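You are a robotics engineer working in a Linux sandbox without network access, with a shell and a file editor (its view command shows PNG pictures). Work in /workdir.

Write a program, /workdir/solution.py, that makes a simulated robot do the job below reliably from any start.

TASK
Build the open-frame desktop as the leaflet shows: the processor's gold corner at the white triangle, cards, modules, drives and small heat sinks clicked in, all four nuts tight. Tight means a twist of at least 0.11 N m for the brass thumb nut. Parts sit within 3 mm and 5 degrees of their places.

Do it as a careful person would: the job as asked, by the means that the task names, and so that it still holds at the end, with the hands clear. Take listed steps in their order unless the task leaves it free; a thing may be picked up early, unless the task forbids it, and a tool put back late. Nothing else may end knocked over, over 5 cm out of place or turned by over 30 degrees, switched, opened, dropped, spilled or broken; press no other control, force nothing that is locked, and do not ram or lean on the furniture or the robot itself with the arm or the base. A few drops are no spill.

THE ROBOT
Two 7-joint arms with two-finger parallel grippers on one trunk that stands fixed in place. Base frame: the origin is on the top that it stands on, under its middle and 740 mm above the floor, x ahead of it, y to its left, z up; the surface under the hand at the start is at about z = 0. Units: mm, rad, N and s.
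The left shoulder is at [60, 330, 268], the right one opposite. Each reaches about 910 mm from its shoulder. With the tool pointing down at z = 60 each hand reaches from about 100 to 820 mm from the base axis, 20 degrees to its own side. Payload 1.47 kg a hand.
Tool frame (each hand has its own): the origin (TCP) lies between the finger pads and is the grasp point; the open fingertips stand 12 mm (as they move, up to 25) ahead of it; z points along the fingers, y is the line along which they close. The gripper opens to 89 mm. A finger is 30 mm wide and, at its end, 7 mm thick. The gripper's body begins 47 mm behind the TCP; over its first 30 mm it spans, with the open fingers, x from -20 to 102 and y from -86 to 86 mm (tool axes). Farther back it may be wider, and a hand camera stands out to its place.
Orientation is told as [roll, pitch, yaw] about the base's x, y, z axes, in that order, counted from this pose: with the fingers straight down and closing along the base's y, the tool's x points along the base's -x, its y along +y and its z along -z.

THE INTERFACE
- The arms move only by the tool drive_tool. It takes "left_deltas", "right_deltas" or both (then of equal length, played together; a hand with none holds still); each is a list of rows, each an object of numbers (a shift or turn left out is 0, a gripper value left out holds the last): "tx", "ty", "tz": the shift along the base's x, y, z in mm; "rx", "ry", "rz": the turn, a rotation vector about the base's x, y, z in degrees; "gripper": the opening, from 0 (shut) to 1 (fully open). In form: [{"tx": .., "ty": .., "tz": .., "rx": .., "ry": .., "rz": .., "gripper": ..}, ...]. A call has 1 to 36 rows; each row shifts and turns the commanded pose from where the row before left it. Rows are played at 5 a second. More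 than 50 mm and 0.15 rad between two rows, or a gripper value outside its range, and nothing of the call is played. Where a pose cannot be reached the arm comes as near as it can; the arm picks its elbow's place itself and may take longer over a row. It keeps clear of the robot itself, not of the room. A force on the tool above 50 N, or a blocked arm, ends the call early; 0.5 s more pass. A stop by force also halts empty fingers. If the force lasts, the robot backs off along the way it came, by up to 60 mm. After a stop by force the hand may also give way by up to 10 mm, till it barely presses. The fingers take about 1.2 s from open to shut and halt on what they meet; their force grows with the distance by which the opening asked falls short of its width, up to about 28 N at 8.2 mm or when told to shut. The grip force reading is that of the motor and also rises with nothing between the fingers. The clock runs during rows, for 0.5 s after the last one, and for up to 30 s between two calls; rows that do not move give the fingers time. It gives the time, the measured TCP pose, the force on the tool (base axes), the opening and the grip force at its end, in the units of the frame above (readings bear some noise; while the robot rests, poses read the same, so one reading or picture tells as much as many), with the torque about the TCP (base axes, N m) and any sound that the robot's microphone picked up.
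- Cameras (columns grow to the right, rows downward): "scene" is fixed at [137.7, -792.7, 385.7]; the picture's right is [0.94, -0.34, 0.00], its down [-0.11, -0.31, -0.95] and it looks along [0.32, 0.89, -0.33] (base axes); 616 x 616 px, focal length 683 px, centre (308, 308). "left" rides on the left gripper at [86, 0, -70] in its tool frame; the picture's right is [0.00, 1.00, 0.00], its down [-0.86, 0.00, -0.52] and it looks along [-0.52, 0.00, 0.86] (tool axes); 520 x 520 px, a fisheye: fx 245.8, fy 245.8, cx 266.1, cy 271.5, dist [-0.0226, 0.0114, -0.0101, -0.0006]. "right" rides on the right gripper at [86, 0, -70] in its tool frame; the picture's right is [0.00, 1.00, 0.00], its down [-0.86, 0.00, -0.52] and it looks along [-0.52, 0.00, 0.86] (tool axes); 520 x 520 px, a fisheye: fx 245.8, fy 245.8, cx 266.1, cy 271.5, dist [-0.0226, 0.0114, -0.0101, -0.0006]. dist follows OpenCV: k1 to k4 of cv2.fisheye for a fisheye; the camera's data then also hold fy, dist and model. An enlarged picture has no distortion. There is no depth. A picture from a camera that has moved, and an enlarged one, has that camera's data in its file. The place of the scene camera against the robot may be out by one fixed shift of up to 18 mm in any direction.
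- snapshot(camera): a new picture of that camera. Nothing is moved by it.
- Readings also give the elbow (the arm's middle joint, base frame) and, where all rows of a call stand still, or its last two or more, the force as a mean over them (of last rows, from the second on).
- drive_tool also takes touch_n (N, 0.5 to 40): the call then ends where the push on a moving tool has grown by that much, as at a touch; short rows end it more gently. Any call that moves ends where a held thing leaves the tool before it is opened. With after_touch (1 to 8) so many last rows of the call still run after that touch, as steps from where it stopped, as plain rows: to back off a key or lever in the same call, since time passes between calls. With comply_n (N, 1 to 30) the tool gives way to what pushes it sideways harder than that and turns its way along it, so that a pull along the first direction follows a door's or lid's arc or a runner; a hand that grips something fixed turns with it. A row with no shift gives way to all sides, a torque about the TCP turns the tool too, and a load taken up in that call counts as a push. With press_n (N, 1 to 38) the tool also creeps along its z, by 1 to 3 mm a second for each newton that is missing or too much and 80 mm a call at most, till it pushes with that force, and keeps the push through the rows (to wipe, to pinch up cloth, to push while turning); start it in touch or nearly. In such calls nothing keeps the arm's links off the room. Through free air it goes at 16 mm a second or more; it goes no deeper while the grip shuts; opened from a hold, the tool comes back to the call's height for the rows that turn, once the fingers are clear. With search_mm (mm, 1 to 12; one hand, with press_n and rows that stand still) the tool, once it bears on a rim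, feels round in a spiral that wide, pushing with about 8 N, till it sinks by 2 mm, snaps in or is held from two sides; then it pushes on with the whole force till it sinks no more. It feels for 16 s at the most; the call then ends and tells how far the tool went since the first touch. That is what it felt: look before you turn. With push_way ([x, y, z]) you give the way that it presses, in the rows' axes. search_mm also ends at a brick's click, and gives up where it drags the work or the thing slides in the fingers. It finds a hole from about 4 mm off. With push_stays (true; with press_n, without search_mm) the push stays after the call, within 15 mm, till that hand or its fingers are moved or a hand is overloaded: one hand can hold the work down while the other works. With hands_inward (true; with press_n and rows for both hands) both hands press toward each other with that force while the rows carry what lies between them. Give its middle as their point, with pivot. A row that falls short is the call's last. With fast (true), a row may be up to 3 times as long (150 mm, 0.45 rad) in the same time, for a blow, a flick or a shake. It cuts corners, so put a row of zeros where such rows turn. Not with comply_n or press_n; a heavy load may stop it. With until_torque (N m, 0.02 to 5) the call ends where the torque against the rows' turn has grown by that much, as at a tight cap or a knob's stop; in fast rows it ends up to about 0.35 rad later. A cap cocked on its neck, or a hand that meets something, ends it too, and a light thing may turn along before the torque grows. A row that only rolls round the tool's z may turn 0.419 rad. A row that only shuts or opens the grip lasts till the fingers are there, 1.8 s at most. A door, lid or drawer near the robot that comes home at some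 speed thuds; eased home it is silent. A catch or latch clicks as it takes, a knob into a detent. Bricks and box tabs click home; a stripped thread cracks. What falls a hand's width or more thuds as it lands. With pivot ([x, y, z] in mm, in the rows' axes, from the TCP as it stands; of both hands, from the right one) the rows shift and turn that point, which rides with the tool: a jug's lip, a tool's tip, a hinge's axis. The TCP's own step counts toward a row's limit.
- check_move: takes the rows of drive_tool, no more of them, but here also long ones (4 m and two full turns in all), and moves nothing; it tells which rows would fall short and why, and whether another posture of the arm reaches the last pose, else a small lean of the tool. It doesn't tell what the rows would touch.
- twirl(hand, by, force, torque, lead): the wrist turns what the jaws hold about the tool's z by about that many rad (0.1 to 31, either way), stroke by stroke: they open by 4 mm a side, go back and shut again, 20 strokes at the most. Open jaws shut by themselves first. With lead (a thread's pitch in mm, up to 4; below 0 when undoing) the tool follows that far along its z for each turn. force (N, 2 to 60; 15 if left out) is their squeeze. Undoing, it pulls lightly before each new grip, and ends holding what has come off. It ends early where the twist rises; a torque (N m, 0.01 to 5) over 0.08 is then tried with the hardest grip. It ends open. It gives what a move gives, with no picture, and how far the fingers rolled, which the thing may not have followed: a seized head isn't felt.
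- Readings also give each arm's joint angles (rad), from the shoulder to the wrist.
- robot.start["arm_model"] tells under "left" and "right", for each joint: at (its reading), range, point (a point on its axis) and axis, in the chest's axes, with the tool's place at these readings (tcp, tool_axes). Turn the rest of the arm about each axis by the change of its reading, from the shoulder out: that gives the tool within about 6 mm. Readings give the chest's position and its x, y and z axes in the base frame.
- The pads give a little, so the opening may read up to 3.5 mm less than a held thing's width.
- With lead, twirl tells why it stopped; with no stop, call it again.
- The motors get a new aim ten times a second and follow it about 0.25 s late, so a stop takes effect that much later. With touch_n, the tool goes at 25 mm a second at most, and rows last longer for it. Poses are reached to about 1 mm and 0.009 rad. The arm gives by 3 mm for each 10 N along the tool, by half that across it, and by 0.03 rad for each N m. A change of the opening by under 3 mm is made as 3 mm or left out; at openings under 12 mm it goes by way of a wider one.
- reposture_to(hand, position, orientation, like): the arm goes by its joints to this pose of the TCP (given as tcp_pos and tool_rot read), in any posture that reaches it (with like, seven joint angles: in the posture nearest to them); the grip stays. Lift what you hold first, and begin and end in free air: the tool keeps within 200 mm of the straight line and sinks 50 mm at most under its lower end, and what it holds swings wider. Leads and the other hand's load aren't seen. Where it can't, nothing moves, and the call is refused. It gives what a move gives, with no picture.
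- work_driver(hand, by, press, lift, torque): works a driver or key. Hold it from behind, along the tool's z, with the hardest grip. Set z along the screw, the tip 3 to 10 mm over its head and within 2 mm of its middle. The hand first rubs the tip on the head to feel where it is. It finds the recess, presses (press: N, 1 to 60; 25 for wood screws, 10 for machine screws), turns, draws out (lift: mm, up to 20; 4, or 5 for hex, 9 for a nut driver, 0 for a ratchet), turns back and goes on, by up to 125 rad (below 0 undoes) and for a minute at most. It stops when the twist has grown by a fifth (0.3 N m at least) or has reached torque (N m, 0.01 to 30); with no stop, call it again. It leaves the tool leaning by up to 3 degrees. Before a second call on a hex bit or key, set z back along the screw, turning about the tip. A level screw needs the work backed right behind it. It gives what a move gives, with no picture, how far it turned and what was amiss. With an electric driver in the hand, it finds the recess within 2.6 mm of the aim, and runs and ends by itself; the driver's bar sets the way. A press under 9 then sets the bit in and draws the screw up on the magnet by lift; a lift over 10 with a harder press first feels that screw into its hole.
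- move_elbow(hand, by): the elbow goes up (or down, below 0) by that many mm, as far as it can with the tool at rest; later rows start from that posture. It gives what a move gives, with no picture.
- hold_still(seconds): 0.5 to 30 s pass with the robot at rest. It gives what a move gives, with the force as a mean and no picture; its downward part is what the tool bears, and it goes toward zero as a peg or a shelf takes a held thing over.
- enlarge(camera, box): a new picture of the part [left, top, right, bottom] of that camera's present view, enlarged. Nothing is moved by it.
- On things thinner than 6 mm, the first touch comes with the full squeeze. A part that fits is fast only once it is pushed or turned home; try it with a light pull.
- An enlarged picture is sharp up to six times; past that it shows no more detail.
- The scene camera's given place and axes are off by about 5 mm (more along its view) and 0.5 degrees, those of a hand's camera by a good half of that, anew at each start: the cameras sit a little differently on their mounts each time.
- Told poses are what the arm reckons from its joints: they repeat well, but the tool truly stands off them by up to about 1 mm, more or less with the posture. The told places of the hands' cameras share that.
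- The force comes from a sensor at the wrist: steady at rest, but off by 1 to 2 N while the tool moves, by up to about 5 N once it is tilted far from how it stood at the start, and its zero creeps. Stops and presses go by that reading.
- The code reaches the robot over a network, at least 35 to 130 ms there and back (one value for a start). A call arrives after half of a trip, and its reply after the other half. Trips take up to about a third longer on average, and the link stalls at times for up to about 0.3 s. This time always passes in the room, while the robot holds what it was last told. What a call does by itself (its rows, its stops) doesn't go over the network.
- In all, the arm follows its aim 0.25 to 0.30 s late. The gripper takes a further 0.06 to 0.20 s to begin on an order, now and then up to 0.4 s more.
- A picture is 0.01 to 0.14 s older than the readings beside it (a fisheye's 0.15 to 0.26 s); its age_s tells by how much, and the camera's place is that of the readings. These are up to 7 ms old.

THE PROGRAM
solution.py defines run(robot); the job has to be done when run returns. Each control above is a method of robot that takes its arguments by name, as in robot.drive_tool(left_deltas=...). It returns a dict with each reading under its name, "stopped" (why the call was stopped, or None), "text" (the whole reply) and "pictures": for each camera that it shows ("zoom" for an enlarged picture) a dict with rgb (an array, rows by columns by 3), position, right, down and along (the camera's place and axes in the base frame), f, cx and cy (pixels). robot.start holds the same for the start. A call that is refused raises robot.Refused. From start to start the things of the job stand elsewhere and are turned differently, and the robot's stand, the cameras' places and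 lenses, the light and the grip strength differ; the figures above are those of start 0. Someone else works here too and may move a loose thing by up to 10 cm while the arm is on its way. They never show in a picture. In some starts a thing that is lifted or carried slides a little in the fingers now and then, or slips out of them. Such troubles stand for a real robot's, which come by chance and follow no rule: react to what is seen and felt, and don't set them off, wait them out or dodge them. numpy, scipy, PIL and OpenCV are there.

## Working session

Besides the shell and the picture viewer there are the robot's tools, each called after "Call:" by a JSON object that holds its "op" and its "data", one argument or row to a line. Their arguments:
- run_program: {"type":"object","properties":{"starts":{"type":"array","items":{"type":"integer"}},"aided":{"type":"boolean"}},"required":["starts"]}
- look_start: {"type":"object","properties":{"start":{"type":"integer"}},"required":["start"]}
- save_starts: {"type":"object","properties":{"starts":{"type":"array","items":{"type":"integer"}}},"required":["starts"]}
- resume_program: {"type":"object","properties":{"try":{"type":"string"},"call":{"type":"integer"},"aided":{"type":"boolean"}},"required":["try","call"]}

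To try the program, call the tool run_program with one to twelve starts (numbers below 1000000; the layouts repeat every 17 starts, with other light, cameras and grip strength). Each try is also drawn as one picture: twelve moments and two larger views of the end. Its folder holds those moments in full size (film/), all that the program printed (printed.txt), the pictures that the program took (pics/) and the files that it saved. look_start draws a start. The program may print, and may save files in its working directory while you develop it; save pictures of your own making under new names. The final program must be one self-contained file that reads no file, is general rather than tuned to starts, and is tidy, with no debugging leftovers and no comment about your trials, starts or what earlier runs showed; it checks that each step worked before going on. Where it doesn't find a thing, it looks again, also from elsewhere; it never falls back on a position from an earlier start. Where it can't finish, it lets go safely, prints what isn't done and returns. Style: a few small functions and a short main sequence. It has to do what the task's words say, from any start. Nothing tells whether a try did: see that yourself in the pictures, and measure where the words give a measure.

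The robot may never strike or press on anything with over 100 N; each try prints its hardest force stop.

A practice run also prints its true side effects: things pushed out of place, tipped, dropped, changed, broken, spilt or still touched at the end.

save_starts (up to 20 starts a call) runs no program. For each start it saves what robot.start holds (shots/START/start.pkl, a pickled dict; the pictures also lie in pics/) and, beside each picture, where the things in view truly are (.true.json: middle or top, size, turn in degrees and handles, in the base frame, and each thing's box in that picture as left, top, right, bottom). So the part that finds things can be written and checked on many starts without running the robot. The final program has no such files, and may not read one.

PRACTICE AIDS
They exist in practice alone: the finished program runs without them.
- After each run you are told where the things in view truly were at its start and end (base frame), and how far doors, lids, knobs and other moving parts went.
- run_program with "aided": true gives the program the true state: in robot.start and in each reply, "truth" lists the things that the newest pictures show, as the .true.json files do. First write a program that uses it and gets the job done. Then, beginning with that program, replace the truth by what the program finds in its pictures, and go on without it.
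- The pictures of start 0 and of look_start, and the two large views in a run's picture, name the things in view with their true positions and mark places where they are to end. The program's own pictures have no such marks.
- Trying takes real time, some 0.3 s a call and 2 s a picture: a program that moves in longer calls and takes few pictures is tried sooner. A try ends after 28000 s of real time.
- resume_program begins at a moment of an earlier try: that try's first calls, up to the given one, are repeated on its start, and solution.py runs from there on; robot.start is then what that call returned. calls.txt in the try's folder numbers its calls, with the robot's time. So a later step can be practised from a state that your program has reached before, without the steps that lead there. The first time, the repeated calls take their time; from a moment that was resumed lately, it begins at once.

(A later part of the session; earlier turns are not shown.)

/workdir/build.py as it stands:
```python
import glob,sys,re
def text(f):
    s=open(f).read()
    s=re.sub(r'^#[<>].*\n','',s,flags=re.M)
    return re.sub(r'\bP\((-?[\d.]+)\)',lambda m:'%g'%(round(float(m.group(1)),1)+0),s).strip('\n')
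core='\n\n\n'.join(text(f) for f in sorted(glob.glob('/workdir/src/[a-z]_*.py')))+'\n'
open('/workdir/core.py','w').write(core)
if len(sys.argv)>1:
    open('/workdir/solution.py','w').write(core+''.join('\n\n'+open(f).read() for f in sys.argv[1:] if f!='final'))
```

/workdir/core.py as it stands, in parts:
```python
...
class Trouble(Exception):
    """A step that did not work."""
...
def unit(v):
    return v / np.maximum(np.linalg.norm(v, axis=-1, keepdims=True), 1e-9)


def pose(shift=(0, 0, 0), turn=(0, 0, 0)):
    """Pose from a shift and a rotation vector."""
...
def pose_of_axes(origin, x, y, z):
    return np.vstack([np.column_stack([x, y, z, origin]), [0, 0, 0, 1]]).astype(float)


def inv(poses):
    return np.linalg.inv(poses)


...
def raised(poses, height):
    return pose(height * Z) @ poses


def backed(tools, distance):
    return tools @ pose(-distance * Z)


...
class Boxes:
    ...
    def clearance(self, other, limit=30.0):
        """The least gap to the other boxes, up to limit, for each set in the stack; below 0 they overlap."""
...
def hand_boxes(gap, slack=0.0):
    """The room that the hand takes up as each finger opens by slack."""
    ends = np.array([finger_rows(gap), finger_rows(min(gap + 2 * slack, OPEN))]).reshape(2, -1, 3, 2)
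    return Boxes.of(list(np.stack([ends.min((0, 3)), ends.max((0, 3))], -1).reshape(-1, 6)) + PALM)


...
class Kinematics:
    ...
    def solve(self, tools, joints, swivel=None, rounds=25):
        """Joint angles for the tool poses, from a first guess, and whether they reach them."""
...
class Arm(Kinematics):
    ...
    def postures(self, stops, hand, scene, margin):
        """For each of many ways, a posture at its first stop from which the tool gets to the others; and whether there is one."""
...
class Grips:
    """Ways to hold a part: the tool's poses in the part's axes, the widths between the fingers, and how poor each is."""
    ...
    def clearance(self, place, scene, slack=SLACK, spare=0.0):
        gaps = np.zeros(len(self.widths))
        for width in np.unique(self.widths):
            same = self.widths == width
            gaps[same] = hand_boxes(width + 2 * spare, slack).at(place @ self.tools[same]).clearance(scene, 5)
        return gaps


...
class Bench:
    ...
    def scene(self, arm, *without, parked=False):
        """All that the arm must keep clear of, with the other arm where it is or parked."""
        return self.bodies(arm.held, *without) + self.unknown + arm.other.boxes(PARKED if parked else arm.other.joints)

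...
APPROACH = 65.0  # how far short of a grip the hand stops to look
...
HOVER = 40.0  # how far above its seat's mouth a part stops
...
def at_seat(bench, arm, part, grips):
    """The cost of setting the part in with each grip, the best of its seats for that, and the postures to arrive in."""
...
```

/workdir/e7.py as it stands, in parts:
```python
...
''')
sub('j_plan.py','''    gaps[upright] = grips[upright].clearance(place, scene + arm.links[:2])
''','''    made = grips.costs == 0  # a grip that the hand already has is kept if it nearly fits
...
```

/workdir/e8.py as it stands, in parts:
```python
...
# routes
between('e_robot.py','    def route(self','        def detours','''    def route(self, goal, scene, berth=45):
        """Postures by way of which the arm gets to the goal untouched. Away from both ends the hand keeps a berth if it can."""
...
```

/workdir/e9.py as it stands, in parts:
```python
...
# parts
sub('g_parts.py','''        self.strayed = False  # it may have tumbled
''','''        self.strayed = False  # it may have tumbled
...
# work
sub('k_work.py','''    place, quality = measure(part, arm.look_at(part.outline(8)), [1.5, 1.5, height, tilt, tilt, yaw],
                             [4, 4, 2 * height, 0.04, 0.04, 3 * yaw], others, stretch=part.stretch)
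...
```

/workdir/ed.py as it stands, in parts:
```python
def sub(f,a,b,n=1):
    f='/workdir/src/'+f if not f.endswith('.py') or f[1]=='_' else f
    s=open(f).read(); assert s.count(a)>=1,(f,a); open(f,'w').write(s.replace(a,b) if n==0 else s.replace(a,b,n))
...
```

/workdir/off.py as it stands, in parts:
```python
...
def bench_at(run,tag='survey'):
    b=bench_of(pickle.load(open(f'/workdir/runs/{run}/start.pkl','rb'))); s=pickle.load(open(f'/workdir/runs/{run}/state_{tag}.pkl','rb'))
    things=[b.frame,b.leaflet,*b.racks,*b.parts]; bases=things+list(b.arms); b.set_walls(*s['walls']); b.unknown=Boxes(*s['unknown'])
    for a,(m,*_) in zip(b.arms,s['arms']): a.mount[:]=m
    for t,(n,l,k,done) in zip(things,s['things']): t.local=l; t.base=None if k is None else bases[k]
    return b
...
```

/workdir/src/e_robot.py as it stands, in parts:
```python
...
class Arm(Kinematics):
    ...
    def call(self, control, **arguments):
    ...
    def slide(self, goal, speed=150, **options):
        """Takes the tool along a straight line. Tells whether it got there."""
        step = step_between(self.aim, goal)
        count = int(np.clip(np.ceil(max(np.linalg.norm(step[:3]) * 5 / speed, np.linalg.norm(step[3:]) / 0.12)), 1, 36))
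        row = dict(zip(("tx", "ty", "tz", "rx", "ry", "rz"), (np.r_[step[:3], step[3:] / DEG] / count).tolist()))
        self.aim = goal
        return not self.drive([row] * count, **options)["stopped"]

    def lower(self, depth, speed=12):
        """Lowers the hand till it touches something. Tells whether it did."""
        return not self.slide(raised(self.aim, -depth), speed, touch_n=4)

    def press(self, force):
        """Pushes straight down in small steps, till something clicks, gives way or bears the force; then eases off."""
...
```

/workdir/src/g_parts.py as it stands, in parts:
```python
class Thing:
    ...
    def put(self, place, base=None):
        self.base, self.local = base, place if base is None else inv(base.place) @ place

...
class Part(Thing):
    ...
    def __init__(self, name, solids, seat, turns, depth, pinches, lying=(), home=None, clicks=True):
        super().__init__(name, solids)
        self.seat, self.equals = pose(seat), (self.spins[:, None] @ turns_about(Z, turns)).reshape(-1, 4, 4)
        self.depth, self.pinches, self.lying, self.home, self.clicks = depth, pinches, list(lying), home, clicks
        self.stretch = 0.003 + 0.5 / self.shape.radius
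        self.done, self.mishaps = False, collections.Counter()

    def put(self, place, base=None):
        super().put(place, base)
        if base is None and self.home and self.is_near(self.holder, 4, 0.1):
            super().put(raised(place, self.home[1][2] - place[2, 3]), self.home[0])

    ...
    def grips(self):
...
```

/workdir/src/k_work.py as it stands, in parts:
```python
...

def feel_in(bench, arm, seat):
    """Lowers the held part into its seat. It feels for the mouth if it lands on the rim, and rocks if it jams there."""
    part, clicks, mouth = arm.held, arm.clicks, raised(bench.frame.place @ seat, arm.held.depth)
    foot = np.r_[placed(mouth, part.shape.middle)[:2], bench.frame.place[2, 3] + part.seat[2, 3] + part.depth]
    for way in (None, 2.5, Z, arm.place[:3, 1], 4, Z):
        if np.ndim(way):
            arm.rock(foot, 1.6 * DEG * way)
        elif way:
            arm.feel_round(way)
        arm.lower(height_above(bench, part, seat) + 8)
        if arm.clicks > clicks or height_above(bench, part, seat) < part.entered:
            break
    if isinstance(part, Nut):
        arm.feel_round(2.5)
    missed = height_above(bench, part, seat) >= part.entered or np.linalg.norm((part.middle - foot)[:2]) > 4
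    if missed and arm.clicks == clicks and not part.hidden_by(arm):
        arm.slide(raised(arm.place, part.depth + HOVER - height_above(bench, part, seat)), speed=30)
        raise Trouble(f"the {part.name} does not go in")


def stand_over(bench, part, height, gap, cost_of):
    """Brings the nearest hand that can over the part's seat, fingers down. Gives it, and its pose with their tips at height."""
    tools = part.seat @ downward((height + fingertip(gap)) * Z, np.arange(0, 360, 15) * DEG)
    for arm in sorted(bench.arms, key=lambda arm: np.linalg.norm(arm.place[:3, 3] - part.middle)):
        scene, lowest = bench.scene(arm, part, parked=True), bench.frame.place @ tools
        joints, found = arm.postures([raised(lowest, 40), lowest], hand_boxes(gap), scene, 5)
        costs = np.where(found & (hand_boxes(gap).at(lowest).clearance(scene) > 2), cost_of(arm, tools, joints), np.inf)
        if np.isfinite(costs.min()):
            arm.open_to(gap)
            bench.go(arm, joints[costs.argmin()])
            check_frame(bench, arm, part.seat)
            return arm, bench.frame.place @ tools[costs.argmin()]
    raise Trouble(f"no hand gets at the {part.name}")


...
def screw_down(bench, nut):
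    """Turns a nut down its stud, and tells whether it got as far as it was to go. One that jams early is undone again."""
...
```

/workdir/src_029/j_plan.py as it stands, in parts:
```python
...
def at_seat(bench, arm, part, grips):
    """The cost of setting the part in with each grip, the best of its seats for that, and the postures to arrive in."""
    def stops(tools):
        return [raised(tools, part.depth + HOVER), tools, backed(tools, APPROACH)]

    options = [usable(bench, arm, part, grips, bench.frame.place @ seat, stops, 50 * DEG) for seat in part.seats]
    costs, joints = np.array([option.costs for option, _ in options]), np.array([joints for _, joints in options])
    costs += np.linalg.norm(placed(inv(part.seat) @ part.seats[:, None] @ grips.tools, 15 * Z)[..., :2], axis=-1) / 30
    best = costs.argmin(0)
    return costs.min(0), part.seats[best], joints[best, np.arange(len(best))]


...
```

View /workdir/v/a.png

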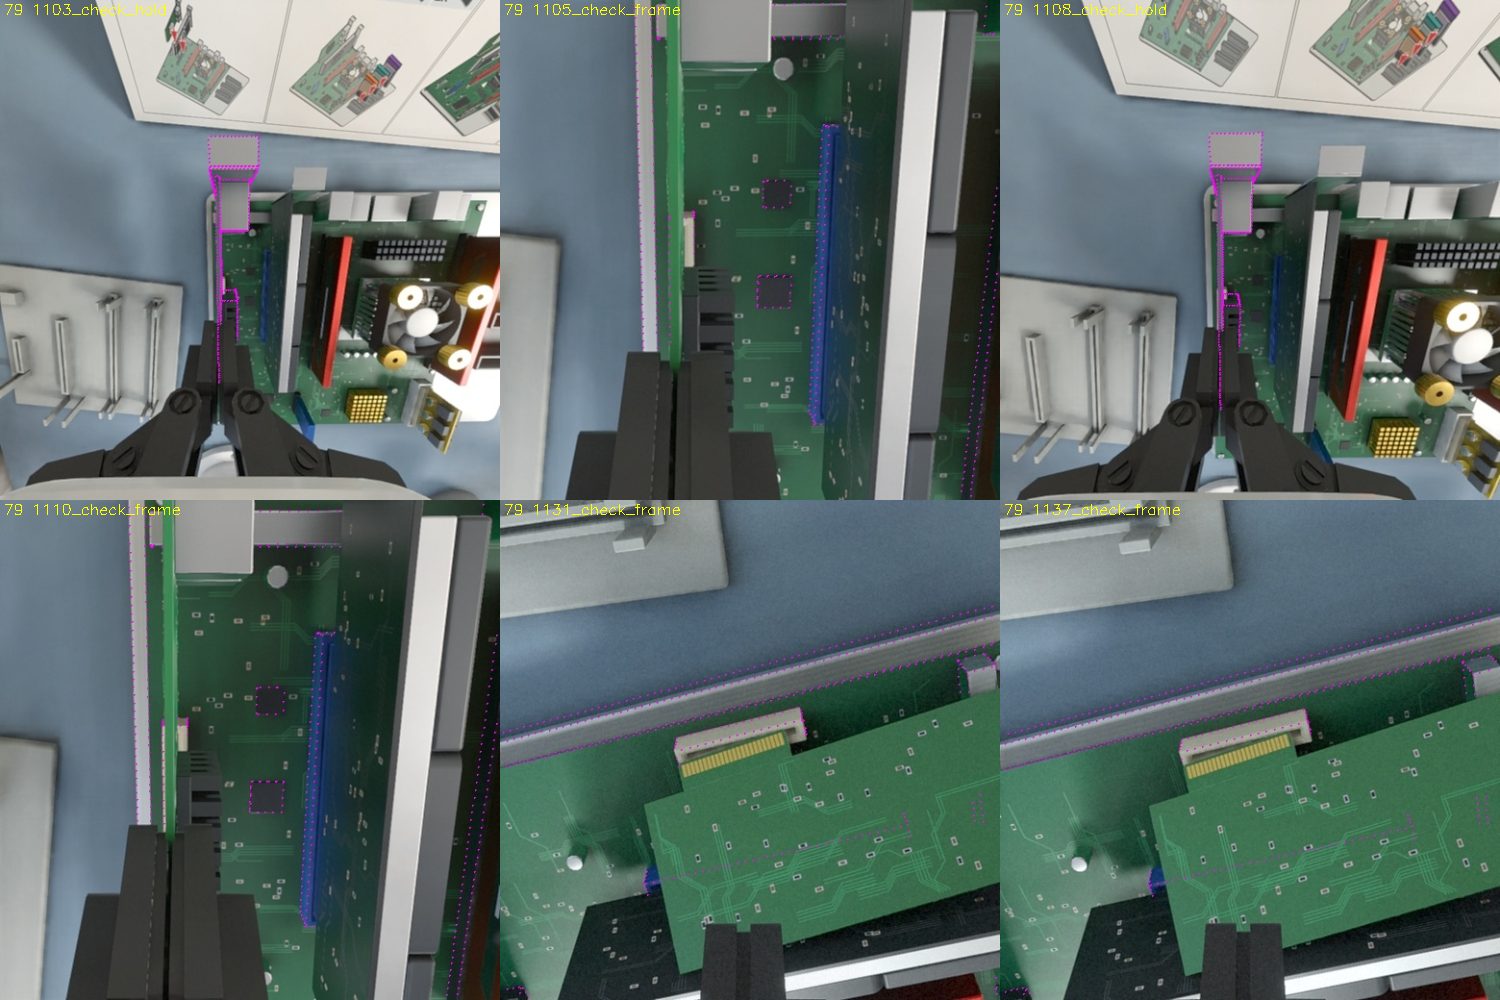

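```bash
cd /workdir && export OMP_NUM_THREADS=1 OPENBLAS_NUM_THREADS=1 && python3 build.py && cat off.py | head -60 && cat > t43.py <<'E'
from off import *
B=bench_at('029_start79',14); B=B[0] if isinstance(B,tuple) else B
p=B.parts[14]; arm=B.arms[1]
for o,z in (([0,-3,74],[0,.26,-.97]),([-1,-4,75],[.02,.26,-.97]),([-1,-4,74],[.01,.27,-.96])):
  for side in (1,-1):
    z=unit(np.array(z,float)); y=unit(side*(X-z*z[0])); T=pose_of_axes(np.array(o,float),np.cross(y,z),y,z)
    g=Grips(T[None],np.array([2.6]),np.zeros(1))
    place=B.frame.place@p.seat; scene=B.scene(arm,p,parked=True)
    tools=place@g.tools
    stops=[raised(tools,p.depth+HOVER),tools,backed(tools,APPROACH)]
    j,f=arm.postures(stops,hand_boxes(30),scene,5)
    print(o,side,at_seat(B,arm,p,g)[0],g.clearance(place,scene+arm.links[:2]),f,j.round(2),[arm.solve(s,j)[1] for s in stops],tools[0,:3,3].round())
E
python3 t43.py
```

```text
"""offline benches: live(run) from a try's pictures, old(s) from the stored layouts"""
from dev import *
import os,types,functools
from core import *
import core as C
def truth(s):
    T={}
    for f in glob.glob(f'/workdir/shots/{s%17}/pics/*.true.json'):
        for t in json.load(open(f))['things']: T[t['name'],tuple(t['centre'])]=t
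    for t in data(s%17)['truth'].values(): T[t['name'],tuple(t['centre'])]=t
    return list(T.values())
def err(T,p,place): return min([np.linalg.norm(placed(place,p.shape.middle)-t['centre']) for t in T if t['name'].endswith(p.name)] or [-1])
def bench_of(st): return Bench(types.SimpleNamespace(start=st))
def live(run,first=8,last=27):
    b=bench_of(pickle.load(open(f'/workdir/runs/{run}/start.pkl','rb'))); s=pickle.load(open(f'/workdir/runs/{run}/state_survey.pkl','rb'))
    b.set_walls(*s['walls'])
    for a,(m,g,_,_) in zip(b.arms,s['arms']): a.mount[:]=m
    for t,(n,l,k,d) in zip([b.frame,b.leaflet,*b.racks],s['things']): t.local=l
    calls=[l.split() for l in open(f'/workdir/runs/{run}/dev.txt') if ' repos ' in l]; V=[]
    for f in sorted(glob.glob(f'/workdir/runs/{run}/pics/*zoom*.png')):
        n=int(os.path.basename(f).split('_')[0])
        if n>s['n']: continue
        side=[c[3] for c in calls if int(c[0])<n][-1]; a=b.arms[side=='r']; V.append((n,View(load(f),a.mount,a.gains))); a.gains=V[-1][1].gains
    return b,[v for n,v in sorted(V,key=lambda x:x[0])][first:last]
def old(s):
    M=mounts(); D=data(s); b=bench_of(pickle.load(open(f'/workdir/shots/{s}/start.pkl','rb'))); L=pickle.load(open(f'/workdir/data/lay{s}.pkl','rb'))
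    for t,p in zip([b.frame,b.leaflet,*b.racks],L): t.put(p)
    V=[View(r[1],M[s,r[0]].copy(),riders=[(hand_shape(89),r[3])]) for r in D['survey']]
    b.set_walls(table_edge(V,0,b.leaflet.place[0,3]+120),table_edge(V,1,b.left-40)+6)
    return b,V
_sh={}
def shp(sol):
    k=pickle.dumps([r.round(2).tolist() for c,r in sol[:3]]+[len(sol)])
    if k not in _sh: _sh[k]=Shape([(c.replace('metal','steel'),r) for c,r in sol])
    return _sh[k]
def unpack(d):
    v=View.__new__(View); v.rgb=cv2.imdecode(d['jpg'],1); v.lens=d['lens']; v.told=d['told']; v.mount=d['mount']; v.gains=d['gains']; v.riders=[(shp(s),p) for s,p in d['riders']]; return v
def surveyed(s,racks=True):
    run=glob.glob(f'/workdir/runs/01[67]_start{s%17+17}')[0]
    b=bench_of(pickle.load(open(f'{run}/start.pkl','rb'))); st=pickle.load(open(f'{run}/state_survey.pkl','rb')); b.set_walls(*st['walls'])
    for a,(m,g,_,_) in zip(b.arms,st['arms']): a.mount[:]=m
    for t,(n,l,k,d) in zip([b.frame,b.leaflet,*(b.racks if racks else [])],st['things']): t.local=l
    return b,rebalance(b,[unpack(d) for d in pickle.load(open(f'{run}/views.pkl','rb'))])
def mosaic(V,x0=-50,x1=720,y0=-520,y1=740,s=1.,z=0):
    U,W=np.meshgrid(np.arange(y1,y0,-1/s),np.arange(x1,x0,-1/s)); P=np.stack([W,U,0*U+z],-1); best=np.full(U.shape,1e9); out=np.zeros(U.shape+(3,))
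    for v in V:
        px=v.pixels(P); c=np.linalg.norm((P-v.camera[:3,3])[...,:2],axis=-1)+1e6*~v.shows(P)+3e5*(px[...,1]>v.lens['cy']+.42*v.lens['f']); m=(c<best)&(c<1e6); out[m]=v.colours(px)[m]; best[m]=c[m]
    return out.clip(0,255).astype(np.uint8)
def rebalance(b,V):
    for v in V:
        a=min(b.arms,key=lambda a:np.abs(a.mount-v.mount).max()); v.gains=a.tint*table_gains(v.rgb*a.tint,.08)[1]
    return V
@functools.lru_cache()
def bench_at(run,tag='survey'):
    b=bench_of(pickle.load(open(f'/workdir/runs/{run}/start.pkl','rb'))); s=pickle.load(open(f'/workdir/runs/{run}/state_{tag}.pkl','rb'))
    things=[b.frame,b.leaflet,*b.racks,*b.parts]; bases=things+list(b.arms); b.set_walls(*s['walls']); b.unknown=Boxes(*s['unknown'])
    for a,(m,*_) in zip(b.arms,s['arms']): a.mount[:]=m
    for t,(n,l,k,done) in zip(things,s['things']): t.local=l; t.base=None if k is None else bases[k]
    return b
def stored(run,k,who=None):
[0, -3, 74] 1 [1.09041895] [5.] [ True] [[ 1.27  1.13 -0.    0.56 -0.25  1.36  1.27]] [array([ True]), array([ True]), array([ True])] [329. 355.  99.]
[0, -3, 74] -1 [1.16578239] [5.] [ True] [[ 1.27  1.13 -0.    0.56 -0.25  1.36 -1.87]] [array([ True]), array([ True]), array([ True])] [329. 355.  99.]
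[-1, -4, 75] 1 [inf] [5.] [False] [[ 1.54  1.21 -0.89  0.63  0.58  1.4   1.04]] [array([False]), array([ True]), array([False])] [328. 356. 100.]
[-1, -4, 75] -1 [inf] [5.] [False] [[ 1.46  1.26 -0.81  0.46  0.52  1.45 -2.05]] [array([False]), array([ True]), array([False])] [328. 356. 100.]
[-1, -4, 74] 1 [1.12449756] [5.] [ True] [[ 1.28  1.19 -0.    0.46 -0.27  1.42  1.27]] [array([ True]), array([ True]), array([ True])] [328. 356.  99.]
[-1, -4, 74] -1 [1.20027773] [5.] [ True] [[ 1.28  1.19 -0.    0.46 -0.27  1.42 -1.87]] [array([ True]), array([ True]), array([ True])] [328. 356.  99.]
```

```bash
cd /workdir && cat src/d_arm.py
```

```text
# ---------------------------------------------------------------- the arms

OPEN = 89.0
TOOL_DOWN = pose(turn=np.pi * Y)
# The right arm's links when it stands straight up, from its foot: the joint that carries each, and its box.
LINKS = [(0, (0, 0, 0, 0, -50, 270, 70)), (0, (0, 0, 0, 0, -10, 0, 76)), (1, (-15, 15, -15, 85, 253, 283, 46)),
         (2, (-20, 20, 85, 95, 243, 392, 36)), (2, (-10, 10, -10, 85, 355, 390, 40)), (3, (0, 0, 0, 10, 400, 520, 44)),
         (3, (25, 70, -85, 45, 540, 578, 32)), (4, (-40, 45, -85, -80, 575, 665, 32)),
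         (4, (-37, -13, -80, 12, 645, 665, 32)), (4, (-25, -25, 0, 0, 660, 770, 44)),
         (5, (-43, -7, -65, -50, 815, 922, 24)), (6, (-110, -13, -35, 33, 892, 915, 30)),
         (6, (-101, -101, 0, 0, 895, 985, 41)), (6, (-70, -70, 0, 0, 930, 940, 40))]
PALM = [(-5, 5, -33, 33, -100, -67, 20), (-7, 7, -22, 22, -125, -110, 30), (-58, -28, -18, 18, -131, -84),
        (0, 0, -20, 20, -165, -160, 38), (74, 102, -13, 13, -100, -62), (35, 80, -4, 4, -130, -90)]
TRUNK = [(0, 0, 0, 0, 0, 80, 48), (-110, 35, -15, 15, 110, 135, 15), (-70, -70, 0, 0, 100, 700, 42)]


def fingertip(gap):
    """How far the fingertips stand ahead of the TCP."""
    return np.sqrt(55 ** 2 - (gap / 2 - 9) ** 2) - 30


def finger_rows(gap):
    y, tip = gap / 2, fingertip(gap)
    rows = [(-15, 15, y, y + 7, tip - 40, tip), (-9, 9, y + 7, y + 14, tip - 45, tip - 11),
            (-15, 15, min(y + 3, 14), y + 18, -60, tip - 54), (-15, 15, y + 3, y + 18, tip - 54, tip - 40),
            (-10, 10, y + 14, y + 33, tip - 72, tip - 50), (-8, 8, y + 25, y + 52 - gap / 9, -95, tip - 62)]
    return [(x0, x1, side * y0, side * y1, z0, z1) for x0, x1, y0, y1, z0, z1 in rows for side in (1, -1)]


def hand_boxes(gap, slack=0.0):
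    """The room that the hand takes up as each finger opens by slack."""
    ends = np.array([finger_rows(gap), finger_rows(min(gap + 2 * slack, OPEN))]).reshape(2, -1, 3, 2)
    return Boxes.of(list(np.stack([ends.min((0, 3)), ends.max((0, 3))], -1).reshape(-1, 6)) + PALM)


def between_fingers(gap):
    return Boxes.of([(-15, 15, -gap / 2 - 1, gap / 2 + 1, fingertip(gap) - 40, fingertip(gap))])


@lru_cache(maxsize=8)
def hand_shape(gap):
    """The parts of the hand that its own camera sees."""
    return Shape([box("dark", *row) for row in finger_rows(gap)[:10] + [(-28, 28, -55, 55, -130, -45)]])


def downward(position, yaw):
    return pose(position, np.multiply.outer(yaw, Z)) @ TOOL_DOWN


class Kinematics:
    """One arm's joints and links, for stacks of joint angles."""

    def __init__(self, start, side):
        model = start["arm_model"][side]
        chest = pose_of_axes(start["chest position"], *start["chest axes"])
        self.limits = np.array(model["range"]).T
        self.points, self.axes = placed(chest, np.array(model["point"])), turned(chest, unit(np.array(model["axis"])))
        self.zero, self.tcp = np.array(model["at"]), chest @ pose_of_axes(model["tcp"], *model["tool_axes"])
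        self.foot = self.points[0] * [1, 1, 0]
        self.rolling = np.eye(7)[6] * (self.axes[6] @ self.tcp[:3, 2]).round()  # the joints' change as the tool rolls
        self.carriers = [joint for joint, _ in LINKS]
        self.links = Boxes.of(row for _, row in LINKS)
        self.links.poses[:, 1, 3] *= self.axes[0, 2].round()
        self.links = self.links.at(pose(self.foot))
        self.links.poses = inv(self.frames(np.zeros(7))[self.carriers]) @ self.links.poses

    def frames(self, joints):
        """How the foot and each of the seven links have moved."""
        moves = pose(turn=(joints - self.zero)[..., None] * self.axes)
        moves[..., :3, 3] = self.points - np.einsum("...nij,nj->...ni", moves[..., :3, :3], self.points)
        frames = [np.broadcast_to(np.eye(4), moves.shape[:-3] + (4, 4))]
        for joint in range(7):
            frames.append(frames[-1] @ moves[..., joint, :, :])
        return np.stack(frames, -3)

    def tool(self, joints):
        return self.frames(joints)[..., 7, :, :] @ self.tcp

    def link_boxes(self, joints):
        return Boxes(self.frames(joints)[..., self.carriers, :, :] @ self.links.poses, self.links.half, self.links.radius)

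    def outreach(self, joints):
        """How far the wrist stands out ahead of the shoulder. Where that is little, the robot picks postures of its own."""
        frames = self.frames(joints)
        ahead = np.cross(turned(frames[..., 3, :, :], self.axes[3]), Z)
        return ((placed(frames[..., 5, :, :], self.points[5]) - self.foot) * ahead).sum(-1)

    def solve(self, tools, joints, swivel=None, rounds=25):
        """Joint angles for the tool poses, from a first guess, and whether they reach them."""
        joints = np.array(np.broadcast_to(joints, tools.shape[:-2] + (7,)))
        weights = np.r_[np.full(3, 1 / 300), 1, 1, 1]
        for turn in range(rounds + 1):
            frames = self.frames(joints)
            tool = frames[..., 7, :, :] @ self.tcp
            error = step_between(tool, tools) * weights
            if turn == rounds:
                break
            axes = np.einsum("...nij,nj->...ni", frames[..., :7, :3, :3], self.axes)
            points = np.einsum("...nij,nj->...ni", frames[..., :7, :3, :3], self.points) + frames[..., :7, :3, 3]
            rates = np.concatenate([np.cross(axes, tool[..., None, :3, 3] - points), axes], -1) * weights
            inverse = rates @ inv(np.swapaxes(rates, -1, -2) @ rates + 2e-4 * np.eye(6))
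            wish = np.zeros_like(joints)
            if swivel is not None and turn < rounds - 4:
                wish[..., 2] = 0.7 * (swivel - joints[..., 2])
            step = wish + (inverse @ (error[..., None] - np.swapaxes(rates, -1, -2) @ wish[..., None]))[..., 0]
            joints = joints + step / np.maximum(1, np.abs(step[..., :6]).max(-1, keepdims=True) / 0.5)
            joints[..., :6] = np.clip(joints[..., :6], self.limits[0, :6] + 0.06, self.limits[1, :6] - 0.06)
        if swivel is not None:
            joints[..., 6] = (joints[..., 6] + np.pi) % (2 * np.pi) - np.pi
        inside = (np.abs(joints[..., 6]) < self.limits[1, 6] - 0.1) & (joints[..., 3] > 0.4)
        return joints, inside & (np.abs(error).max(-1) < 1e-3)

    def guess(self, tools, swivel, twist):
        """A first guess of the joint angles, with the elbow up."""
        wrist = backed(tools, 240)[..., :3, 3] - self.foot
        bearing = np.arctan2(wrist[..., 1], wrist[..., 0]) * self.axes[0, 2]
        joints = np.tile([0, 0, swivel, 1.9, twist, 1.2, 0], bearing.shape + (1,))
        joints[..., 0] = bearing - swivel
        joints[..., 6] = turn_of(inv(self.tool(joints)) @ tools)[..., 2] * self.rolling[6]
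        return joints
```

```bash
cd /workdir && export OMP_NUM_THREADS=1 OPENBLAS_NUM_THREADS=1 && cat > e10.py <<'E'
from ed import *
sub('j_plan.py',"""    best = costs.argmin(0)
    return costs.min(0), part.seats""","""    costs[(joints[..., 3] < 0.62) & (grips.costs > 0)] = np.inf  # a grip yet to be made needs reach to spare
    best = costs.argmin(0)
    return costs.min(0), part.seats""")
sub('k_work.py',"""def stand_over(bench""",'''def walls_felt(arm, idle):
    """Moves the held part to either side of its foot. Gives the ways in which it met a wall."""
    start, ways = raised(arm.place, 0.7), []
    for way in np.outer((1, -1), arm.held.place[:3, 0]):
        arm.slide(start, speed=20)
        arm.slide(pose(2.5 * way) @ start, speed=8, touch_n=5)
        if (idle - arm.bear()) @ way > 0.8:
            ways.append(way)
    arm.slide(start, speed=20)
    return ways


def push_in(bench, arm, seat):
    """Lowers the held part into its seat and presses on it. If its thin foot then stands beside the slot, it moves over."""
    part, clicks, idle = arm.held, arm.clicks, arm.bear()
    while True:
        feel_in(bench, arm, seat)
        if arm.clicks == clicks and not isinstance(part, Nut):
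            arm.press(26 if part.clicks else 7)
        walls = walls_felt(arm, idle) if part.topples and arm.clicks == clicks and part.misses < 4 else None
        if walls is None or len(walls) == 2 or arm.clicks > clicks:
            return
        part.misses += 1
        arm.slide(raised(arm.place, part.depth + (8 if walls else HOVER)), speed=30)
        if not walls:
            raise Trouble(f"the {part.name} has missed its slot")
        part.put(raised(bench.frame.place @ seat, part.depth + 4), arm)
        shift = pose(4.8 * walls[0])
        part.put(inv(shift) @ part.place, arm)
        arm.slide(shift @ arm.place, speed=30)


def stand_over(bench''')
sub('k_work.py',"""    feel_in(bench, arm, seat)
    if isinstance(part, Nut):
        part.turned = 0.0
    elif arm.clicks == clicks:
        arm.press(26 if part.clicks else 7)
    height,""","""    push_in(bench, arm, seat)
    height,""")
sub('k_work.py',"""    if isinstance(part, Nut):
        return screw_down(bench, part)
    if part.clicks:
        return arm.clicks > clicks or""","""    if isinstance(part, Nut):
        part.turned = 0.0
        return screw_down(bench, part)
    if part.clicks:
        return arm.clicks > clicks or""")
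sub('g_parts.py',"self.done, self.mishaps = False, collections.Counter()","self.done, self.mishaps, self.misses = False, collections.Counter(), 0")
sub('e_robot.py','''    def lower(self, depth''','''    def bear(self):
        """The force on the tool at rest."""
        self.call("hold_still", seconds=0.5)
        return self.force

    def lower(self, depth''')
E
python3 e10.py; grep -n "def feel_in" -A 22 src/k_work.py | head -5; python3 lg.py 029 5 6 7 8 | cut -c1-150 | head -30; grep -h SCREWED runs/029_start8[0-4]/dev.txt | awk '{print $3,$5}' | paste -sd' ' | fold -w 200
```

```text
204:def feel_in(bench, arm, seat):
205-    """Lowers the held part into its seat. It feels for the mouth if it lands on the rim, and rocks if it jams there."""
206-    part, clicks, mouth = arm.held, arm.clicks, raised(bench.frame.place @ seat, arm.held.depth)
207-    foot = np.r_[placed(mouth, part.shape.middle)[:2], bench.frame.place[2, 3] + part.seat[2, 3] + part.depth]
208-    for way in (None, 2.5, Z, arm.place[:3, 1], 4, Z):
## 029_start77
5 thumb n @499 S22q.86 L[17.6] T.62:1.4 {fingers missed} S22q.01 S22q.01 S600q.79 S22q.85 R[17.6] T.60:0.4 h.55:0.1 h.25:0.6 f.30:2.2 h.24:0.3 f.32:0.
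6 thumb n @649 S22q.88 L[17.6] T.59:1.6 h.63:0.8 h.59:0.9 f.46:2.1 h.58:0.4 f.44:0.3 z11.8 z2.2 ~ z1.4 f.39:0.1 ST
7 thumb n @722 S22q.91 L[17.6] T.62:1.2 h.63:0.6 h.58:0.8 f.35:1.2 h.55:0.2 f.34:1.0 z12.4 z4.0 ~ z3.5 f.35:0.2 ST
8 thumb n @796 S22q.63 L[17.6] T.56:0.9 h.53:1.4 h.61:0.9 f.35:0.3 h.56:0.4 f.30:0.6 z12.2 z4.5 ~ z4.1 f.37:1.0 ST f.31:0.5 ST f.39:0.5 ST f.33:0.7 ST
## 029_start78
5 thumb n @418 S22q.86 L[17.6] T.59:0.7 h.59:0.7 h.49:0.6 f.25:1.8 h.35:0.4 f.28:0.1 z12.4 z5.2 ~ z3.0 f.29:0.7 ST
6 thumb n @491 S22q.87 R[17.6] T.40:0.5 h.52:0.9 h.34:0.7 f.24:1.5 h.35:0.2 f.23:0.3 z11.7 z3.5 ~ z3.3 f.28:0.4 ST
7 thumb n @564 S22q.84 R[17.6] T.58:0.3 h.58:0.9 h.33:0.5 f.29:1.0 h.35:0.3 f.31:0.5 z12.1 z4.8 ~ z1.5 f.33:1.1 ST
8 thumb n @635 S22q.50 L[17.6] T.58:0.6 {fingers missed} S22q.00 S22q.00 S600q.69 S22q.51 R[17.6] T.55:0.4 h.56:0.7 h.31:0.5 f.25:0.6 h.27:0.4 f.26:0.
## 029_start79
5 thumb n @290 S22q.91 L[17.6] T.63:1.4 {fingers missed} S22q.01 S22q.01 S600q.81 S22q.90 R[17.6] T.40:0.1 h.22:1.1 h.42:0.5 f.28:0.6 h.27:0.2 f.34:0.
6 thumb n @439 S22q.91 R[17.6] T.40:0.2 h.26:1.1 h.35:0.3 f.38:0.5 h.30:0.4 f.35:0.3 z11.2 z3.5 ~ z3.3 f.34:0.4 ST
7 thumb n @510 S22q.86 L[17.6] T.59:1.4 h.60:0.2 h.52:0.3 f.27:1.8 h.52:0.5 f.26:0.4 z12.0 z5.9 ~ z4.5 f.30:0.6 ST
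8 thumb n @583 S22q.88 R[17.6] T.54:0.2 h.58:0.8 h.40:0.4 f.36:2.1 h.30:0.3 f.35:0.3 z12.5 z3.1 ~ z3.0 f.36:0.5 ST f.27:0.6 ST f.37:0.7 ST f.31:0.3 ST
## 029_start80
5 thumb n @313 S22q.88 L[17.6] T.62:0.8 {fingers missed} S22q.35 R[17.6] T.49:1.0 h.39:0.4 h.16:0.5 f.28:1.1 h.16:0.6 f.26:0.6 z12.1 z5.9 ~ z2.1 f.27:
6 thumb n @404 S22q.87 R[17.6] T.60:0.6 h.56:0.6 h.25:0.6 f.28:0.8 h.26:0.5 f.28:0.2 z12.2 z3.2 ~ z2.3 f.27:0.4 ST
7 thumb n @475 S22q.90 L[17.6] T.66:0.9 h.48:0.2 h.59:0.5 f.23:0.5 h.56:0.3 f.24:0.6 z12.2 z2.3 ~ z2.0 f.26:0.4 ST
8 thumb n @548 S22q.83 L[17.6] T.60:0.3 h.60:0.3 h.52:0.6 f.31:0.5 h.58:0.3 f.29:0.3 z12.4 z6.3 ~ z2.7 f.36:0.5 ST f.28:0.6 ST f.30:0.7 ST f.25:0.5 ST
## 029_start81
5 thumb n @409 S22q.78 L[17.6] T.58:1.3 h.57:1.0 h.49:0.1 f.40:1.9 h.52:0.2 f.38:0.5 z11.6 z3.6 ~ z3.4 f.34:0.5 ST
6 thumb n @482 S22q.89 L[17.6] T.60:1.4 h.51:1.0 h.59:0.4 f.35:0.6 h.55:0.3 f.33:0.4 z12.2 z4.2 ~ z4.0 f.35:0.5 ST
7 thumb n @556 S22q.87 L[17.6] T.58:1.0 h.61:0.8 h.50:0.7 f.40:0.9 h.52:0.7 f.38:0.3 z12.1 z4.0 ~ z3.8 f.37:0.4 ST
8 thumb n @630 S22q.56 R[17.6] T.25:0.6 h.30:1.4 h.38:0.4 f.18:3.0 h.38:0.3 f.17:1.0 z12.4 z4.0 ~ z3.4 f.28:1.2 ST f.23:0.8 ST f.28:0.7 ST f.23:0.6 ST
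## 029_start82
5 thumb n @608 S22q.88 L[17.6] T.62:2.7 h.56:0.3 h.56:0.4 f.32:1.1 h.57:0.5 f.28:0.4 z12.1 z4.0 ~ z3.8 f.30:0.5 ST
6 thumb n @681 S22q.78 R[17.6] T.61:0.3 h.61:0.5 h.23:0.1 f.33:1.4 h.21:0.1 f.36:0.3 z12.2 z2.3 ~ z2.2 f.31:0.3 ST
7 thumb n @753 S22q.88 R[17.6] T.23:0.3 h.27:0.8 h.28:0.3 f.32:0.6 h.25:0.7 f.33:0.4 z12.2 z3.3 ~ z2.4 f.33:0.6 ST
8 thumb n @824 S22q.85 R[17.6] T.62:0.5 h.59:0.6 h.31:0.4 f.29:0.2 h.32:0.4 f.29:0.2 z11.7 z3.2 ~ z3.0 f.32:0.5 ST f.31:0.7 ST f.30:1.2 ST f.33:0.4 ST
True 28.8 True 28.8 True 28.8 True 28.8 True 39.8 True 37.5 True 38.1 True 39.8 True 40.3 True 38.0 True 39.2 True 40.3 True 28.8 True 28.8 True 28.8 True 28.8 True 38.6 True 39.8 True 39.8 True 39.8 
True 41.7 True 40.3 True 40.3 True 40.3 True 28.8 True 28.8 True 28.8 True 28.8 True 38.5 True 39.8 True 38.1 True 38.5 True 39.0 True 40.3 True 38.6 True 39.0 True 28.8 True 28.8 True 28.8 True 28.8 
True 45.0 True 29.3 True 41.3 True 34.5 True 45.5 True 37.7 True 42.0 True 35.6 True 28.8 True 28.8 True 28.8 True 28.8 True 38.6 True 37.4 True 38.1 True 39.8 True 39.1 True 38.3 True 38.6 True 40.3
```

```bash
cd /workdir && python3 - <<'E'
from ed import *
sub('k_work.py',"""        part.put(raised(bench.frame.place @ seat, part.depth + 4), arm)
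        shift = pose(4.8 * walls[0])
        part.put(inv(shift) @ part.place, arm)
        arm.slide(shift @ arm.place, speed=30)
""","""        arm.slide(pose(4.8 * walls[0]) @ arm.aim, speed=30)
        part.put(raised(bench.frame.place @ seat, part.depth + 4), arm)
""")
E
python3 lg.py 029_start77 5 -v | head -22; python3 lg.py 029_start80 5 -v | head -18
```

```text
## 029_start77
 5 thumb nut
STATE 5 call 499 real 1729 cpu 301
search thumb nut r22 q0.86 at [367.4,-126.3,6.0] up [0.0,0.0,1.0] err  (3.9s)
choose thumb nut left [(17.6,[0.0,0.0,30.0],[0.0,0.0,-1.0],1.1)] (6.9s)
  508 t917 drive l 1x{gripper: 0.29} {} -> [332.3,330.3,622.5] F [-0.7,-2.0,-0.6] g 25.9 
  fit take #512 q0.62 d [-1.27,-0.54,0.03] [-0.3,-0.4,-0.5] f1476 err 
  513 t922 drive l 2x{tx: -1.78,ty: -0.19,tz: -19.98,rx: -0.28,ry: -0.42,rz: -0.51} {} -> [365.9,-126.5,75.8] F [-0.1,-0.1,-0.1] g 25.9 
  514 t925 drive l 12x{tx: 0.31,ty: -0.21,tz: -45.0} {touch_n: 5} -> [365.6,-126.7,31.1] F [-0.2,-0.1,-0.1] g 25.9 
  515 t926 drive l 1x{gripper: 0.0} {} -> [365.6,-126.6,31.1] F [0.0,-0.1,-0.1] g 0.0 
  516 t928 drive l 1x{gripper: 0.29} {} -> [365.6,-126.6,31.0] F [0.0,-0.2,-0.1] g 25.9 
  517 t929 drive l 4x{tx: -0.59,ty: 0.52,tz: 65.57,rx: -0.04,ry: 0.14,rz: -0.12} {} -> [364.9,-126.4,96.3] F [0.0,0.0,-0.3] g 25.9 
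take TROUBLE the fingers missed the thumb nut
SAY thumb nut: the fingers missed the thumb nut
search thumb nut r22 q0.01 at [391.0,-144.1,5.4] up [0.0,0.0,1.0] err  (1.6s)
search thumb nut r22 q0.01 at [401.0,-111.6,5.6] up [0.0,0.0,1.0] err  (1.7s)
search thumb nut r600 q0.79 at [268.4,-117.4,5.7] up [0.0,0.0,1.0] err  (4.2s)
search thumb nut r22 q0.85 at [268.2,-117.3,6.0] up [0.0,0.0,1.0] err  (3.1s)
choose thumb nut right [(17.6,[0.0,0.0,30.0],[0.0,0.0,-1.0],1.2)] (4.1s)
  585 t1023 drive r 1x{gripper: 0.29} {} -> [310.4,-37.5,163.1] F [0.4,-0.5,-0.2] g 25.9 
  fit take #588 q0.60 d [0.23,0.34,0.0] [0.1,-0.4,0.1] f1482 err 
  589 t1029 drive r 2x{tx: -0.31,ty: 0.18,tz: -20.0,rx: 0.13,ry: -0.44,rz: 0.06} {} -> [267.9,-117.2,75.2] F [1.1,0.0,0.1] g 25.9 
## 029_start80
 5 thumb nut
STATE 5 call 313 real 1263 cpu 193
search thumb nut r22 q0.88 at [273.6,-106.3,5.7] up [0.0,0.0,1.0] err  (6.1s)
choose thumb nut left [(17.6,[0.0,0.0,30.0],[0.0,0.0,-1.0],1.1)] (14.0s)
  322 t532 drive l 1x{gripper: 0.29} {} -> [331.9,329.7,622.2] F [0.0,-0.2,0.1] g 25.5 
  fit take #326 q0.62 d [-0.81,0.09,0.03] [-0.3,-0.3,-0.5] f1476 err 
  327 t538 drive l 2x{tx: -1.16,ty: 0.4,tz: -19.97,rx: -0.26,ry: -0.29,rz: -0.46} {} -> [272.1,-106.3,75.0] F [-0.4,-0.1,0.3] g 25.5 
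  328 t541 drive l 12x{tx: 0.23,ty: -0.2,tz: -45.0} {touch_n: 5} -> [272.0,-106.3,30.5] F [-0.2,-0.2,0.1] g 25.5 
  329 t542 drive l 1x{gripper: 0.0} {} -> [272.0,-106.3,30.4] F [-0.3,0.1,0.0] g 0.0 
  330 t543 drive l 1x{gripper: 0.29} {} -> [272.0,-106.2,30.4] F [0.0,0.1,0.2] g 26.0 
  331 t545 drive l 4x{tx: -0.92,ty: 0.58,tz: 65.26,rx: -0.34,ry: 0.07,rz: -0.21} {} -> [271.7,-105.5,95.8] F [-0.6,0.1,0.0] g 26.0 
take TROUBLE the fingers missed the thumb nut
SAY thumb nut: the fingers missed the thumb nut
search thumb nut r22 q0.35 at [213.6,-109.7,5.6] up [0.0,0.0,1.0] err  (5.4s)
choose thumb nut right [(17.6,[0.0,0.0,30.0],[0.0,0.0,-1.0],1.1)] (23.3s)
  340 t565 drive r 1x{gripper: 0.29} {} -> [294.9,-61.8,181.5] F [-0.9,0.3,-0.3] g 25.5 
  fit take #343 q0.49 d [-0.46,-0.83,0.05] [0.4,-0.2,0.5] f1476 err Exception ignored on flushing sys.stdout:
BrokenPipeError: [Errno 32] Broken pipe
Exception ignored on flushing sys.stdout:
BrokenPipeError: [Errno 32] Broken pipe
```

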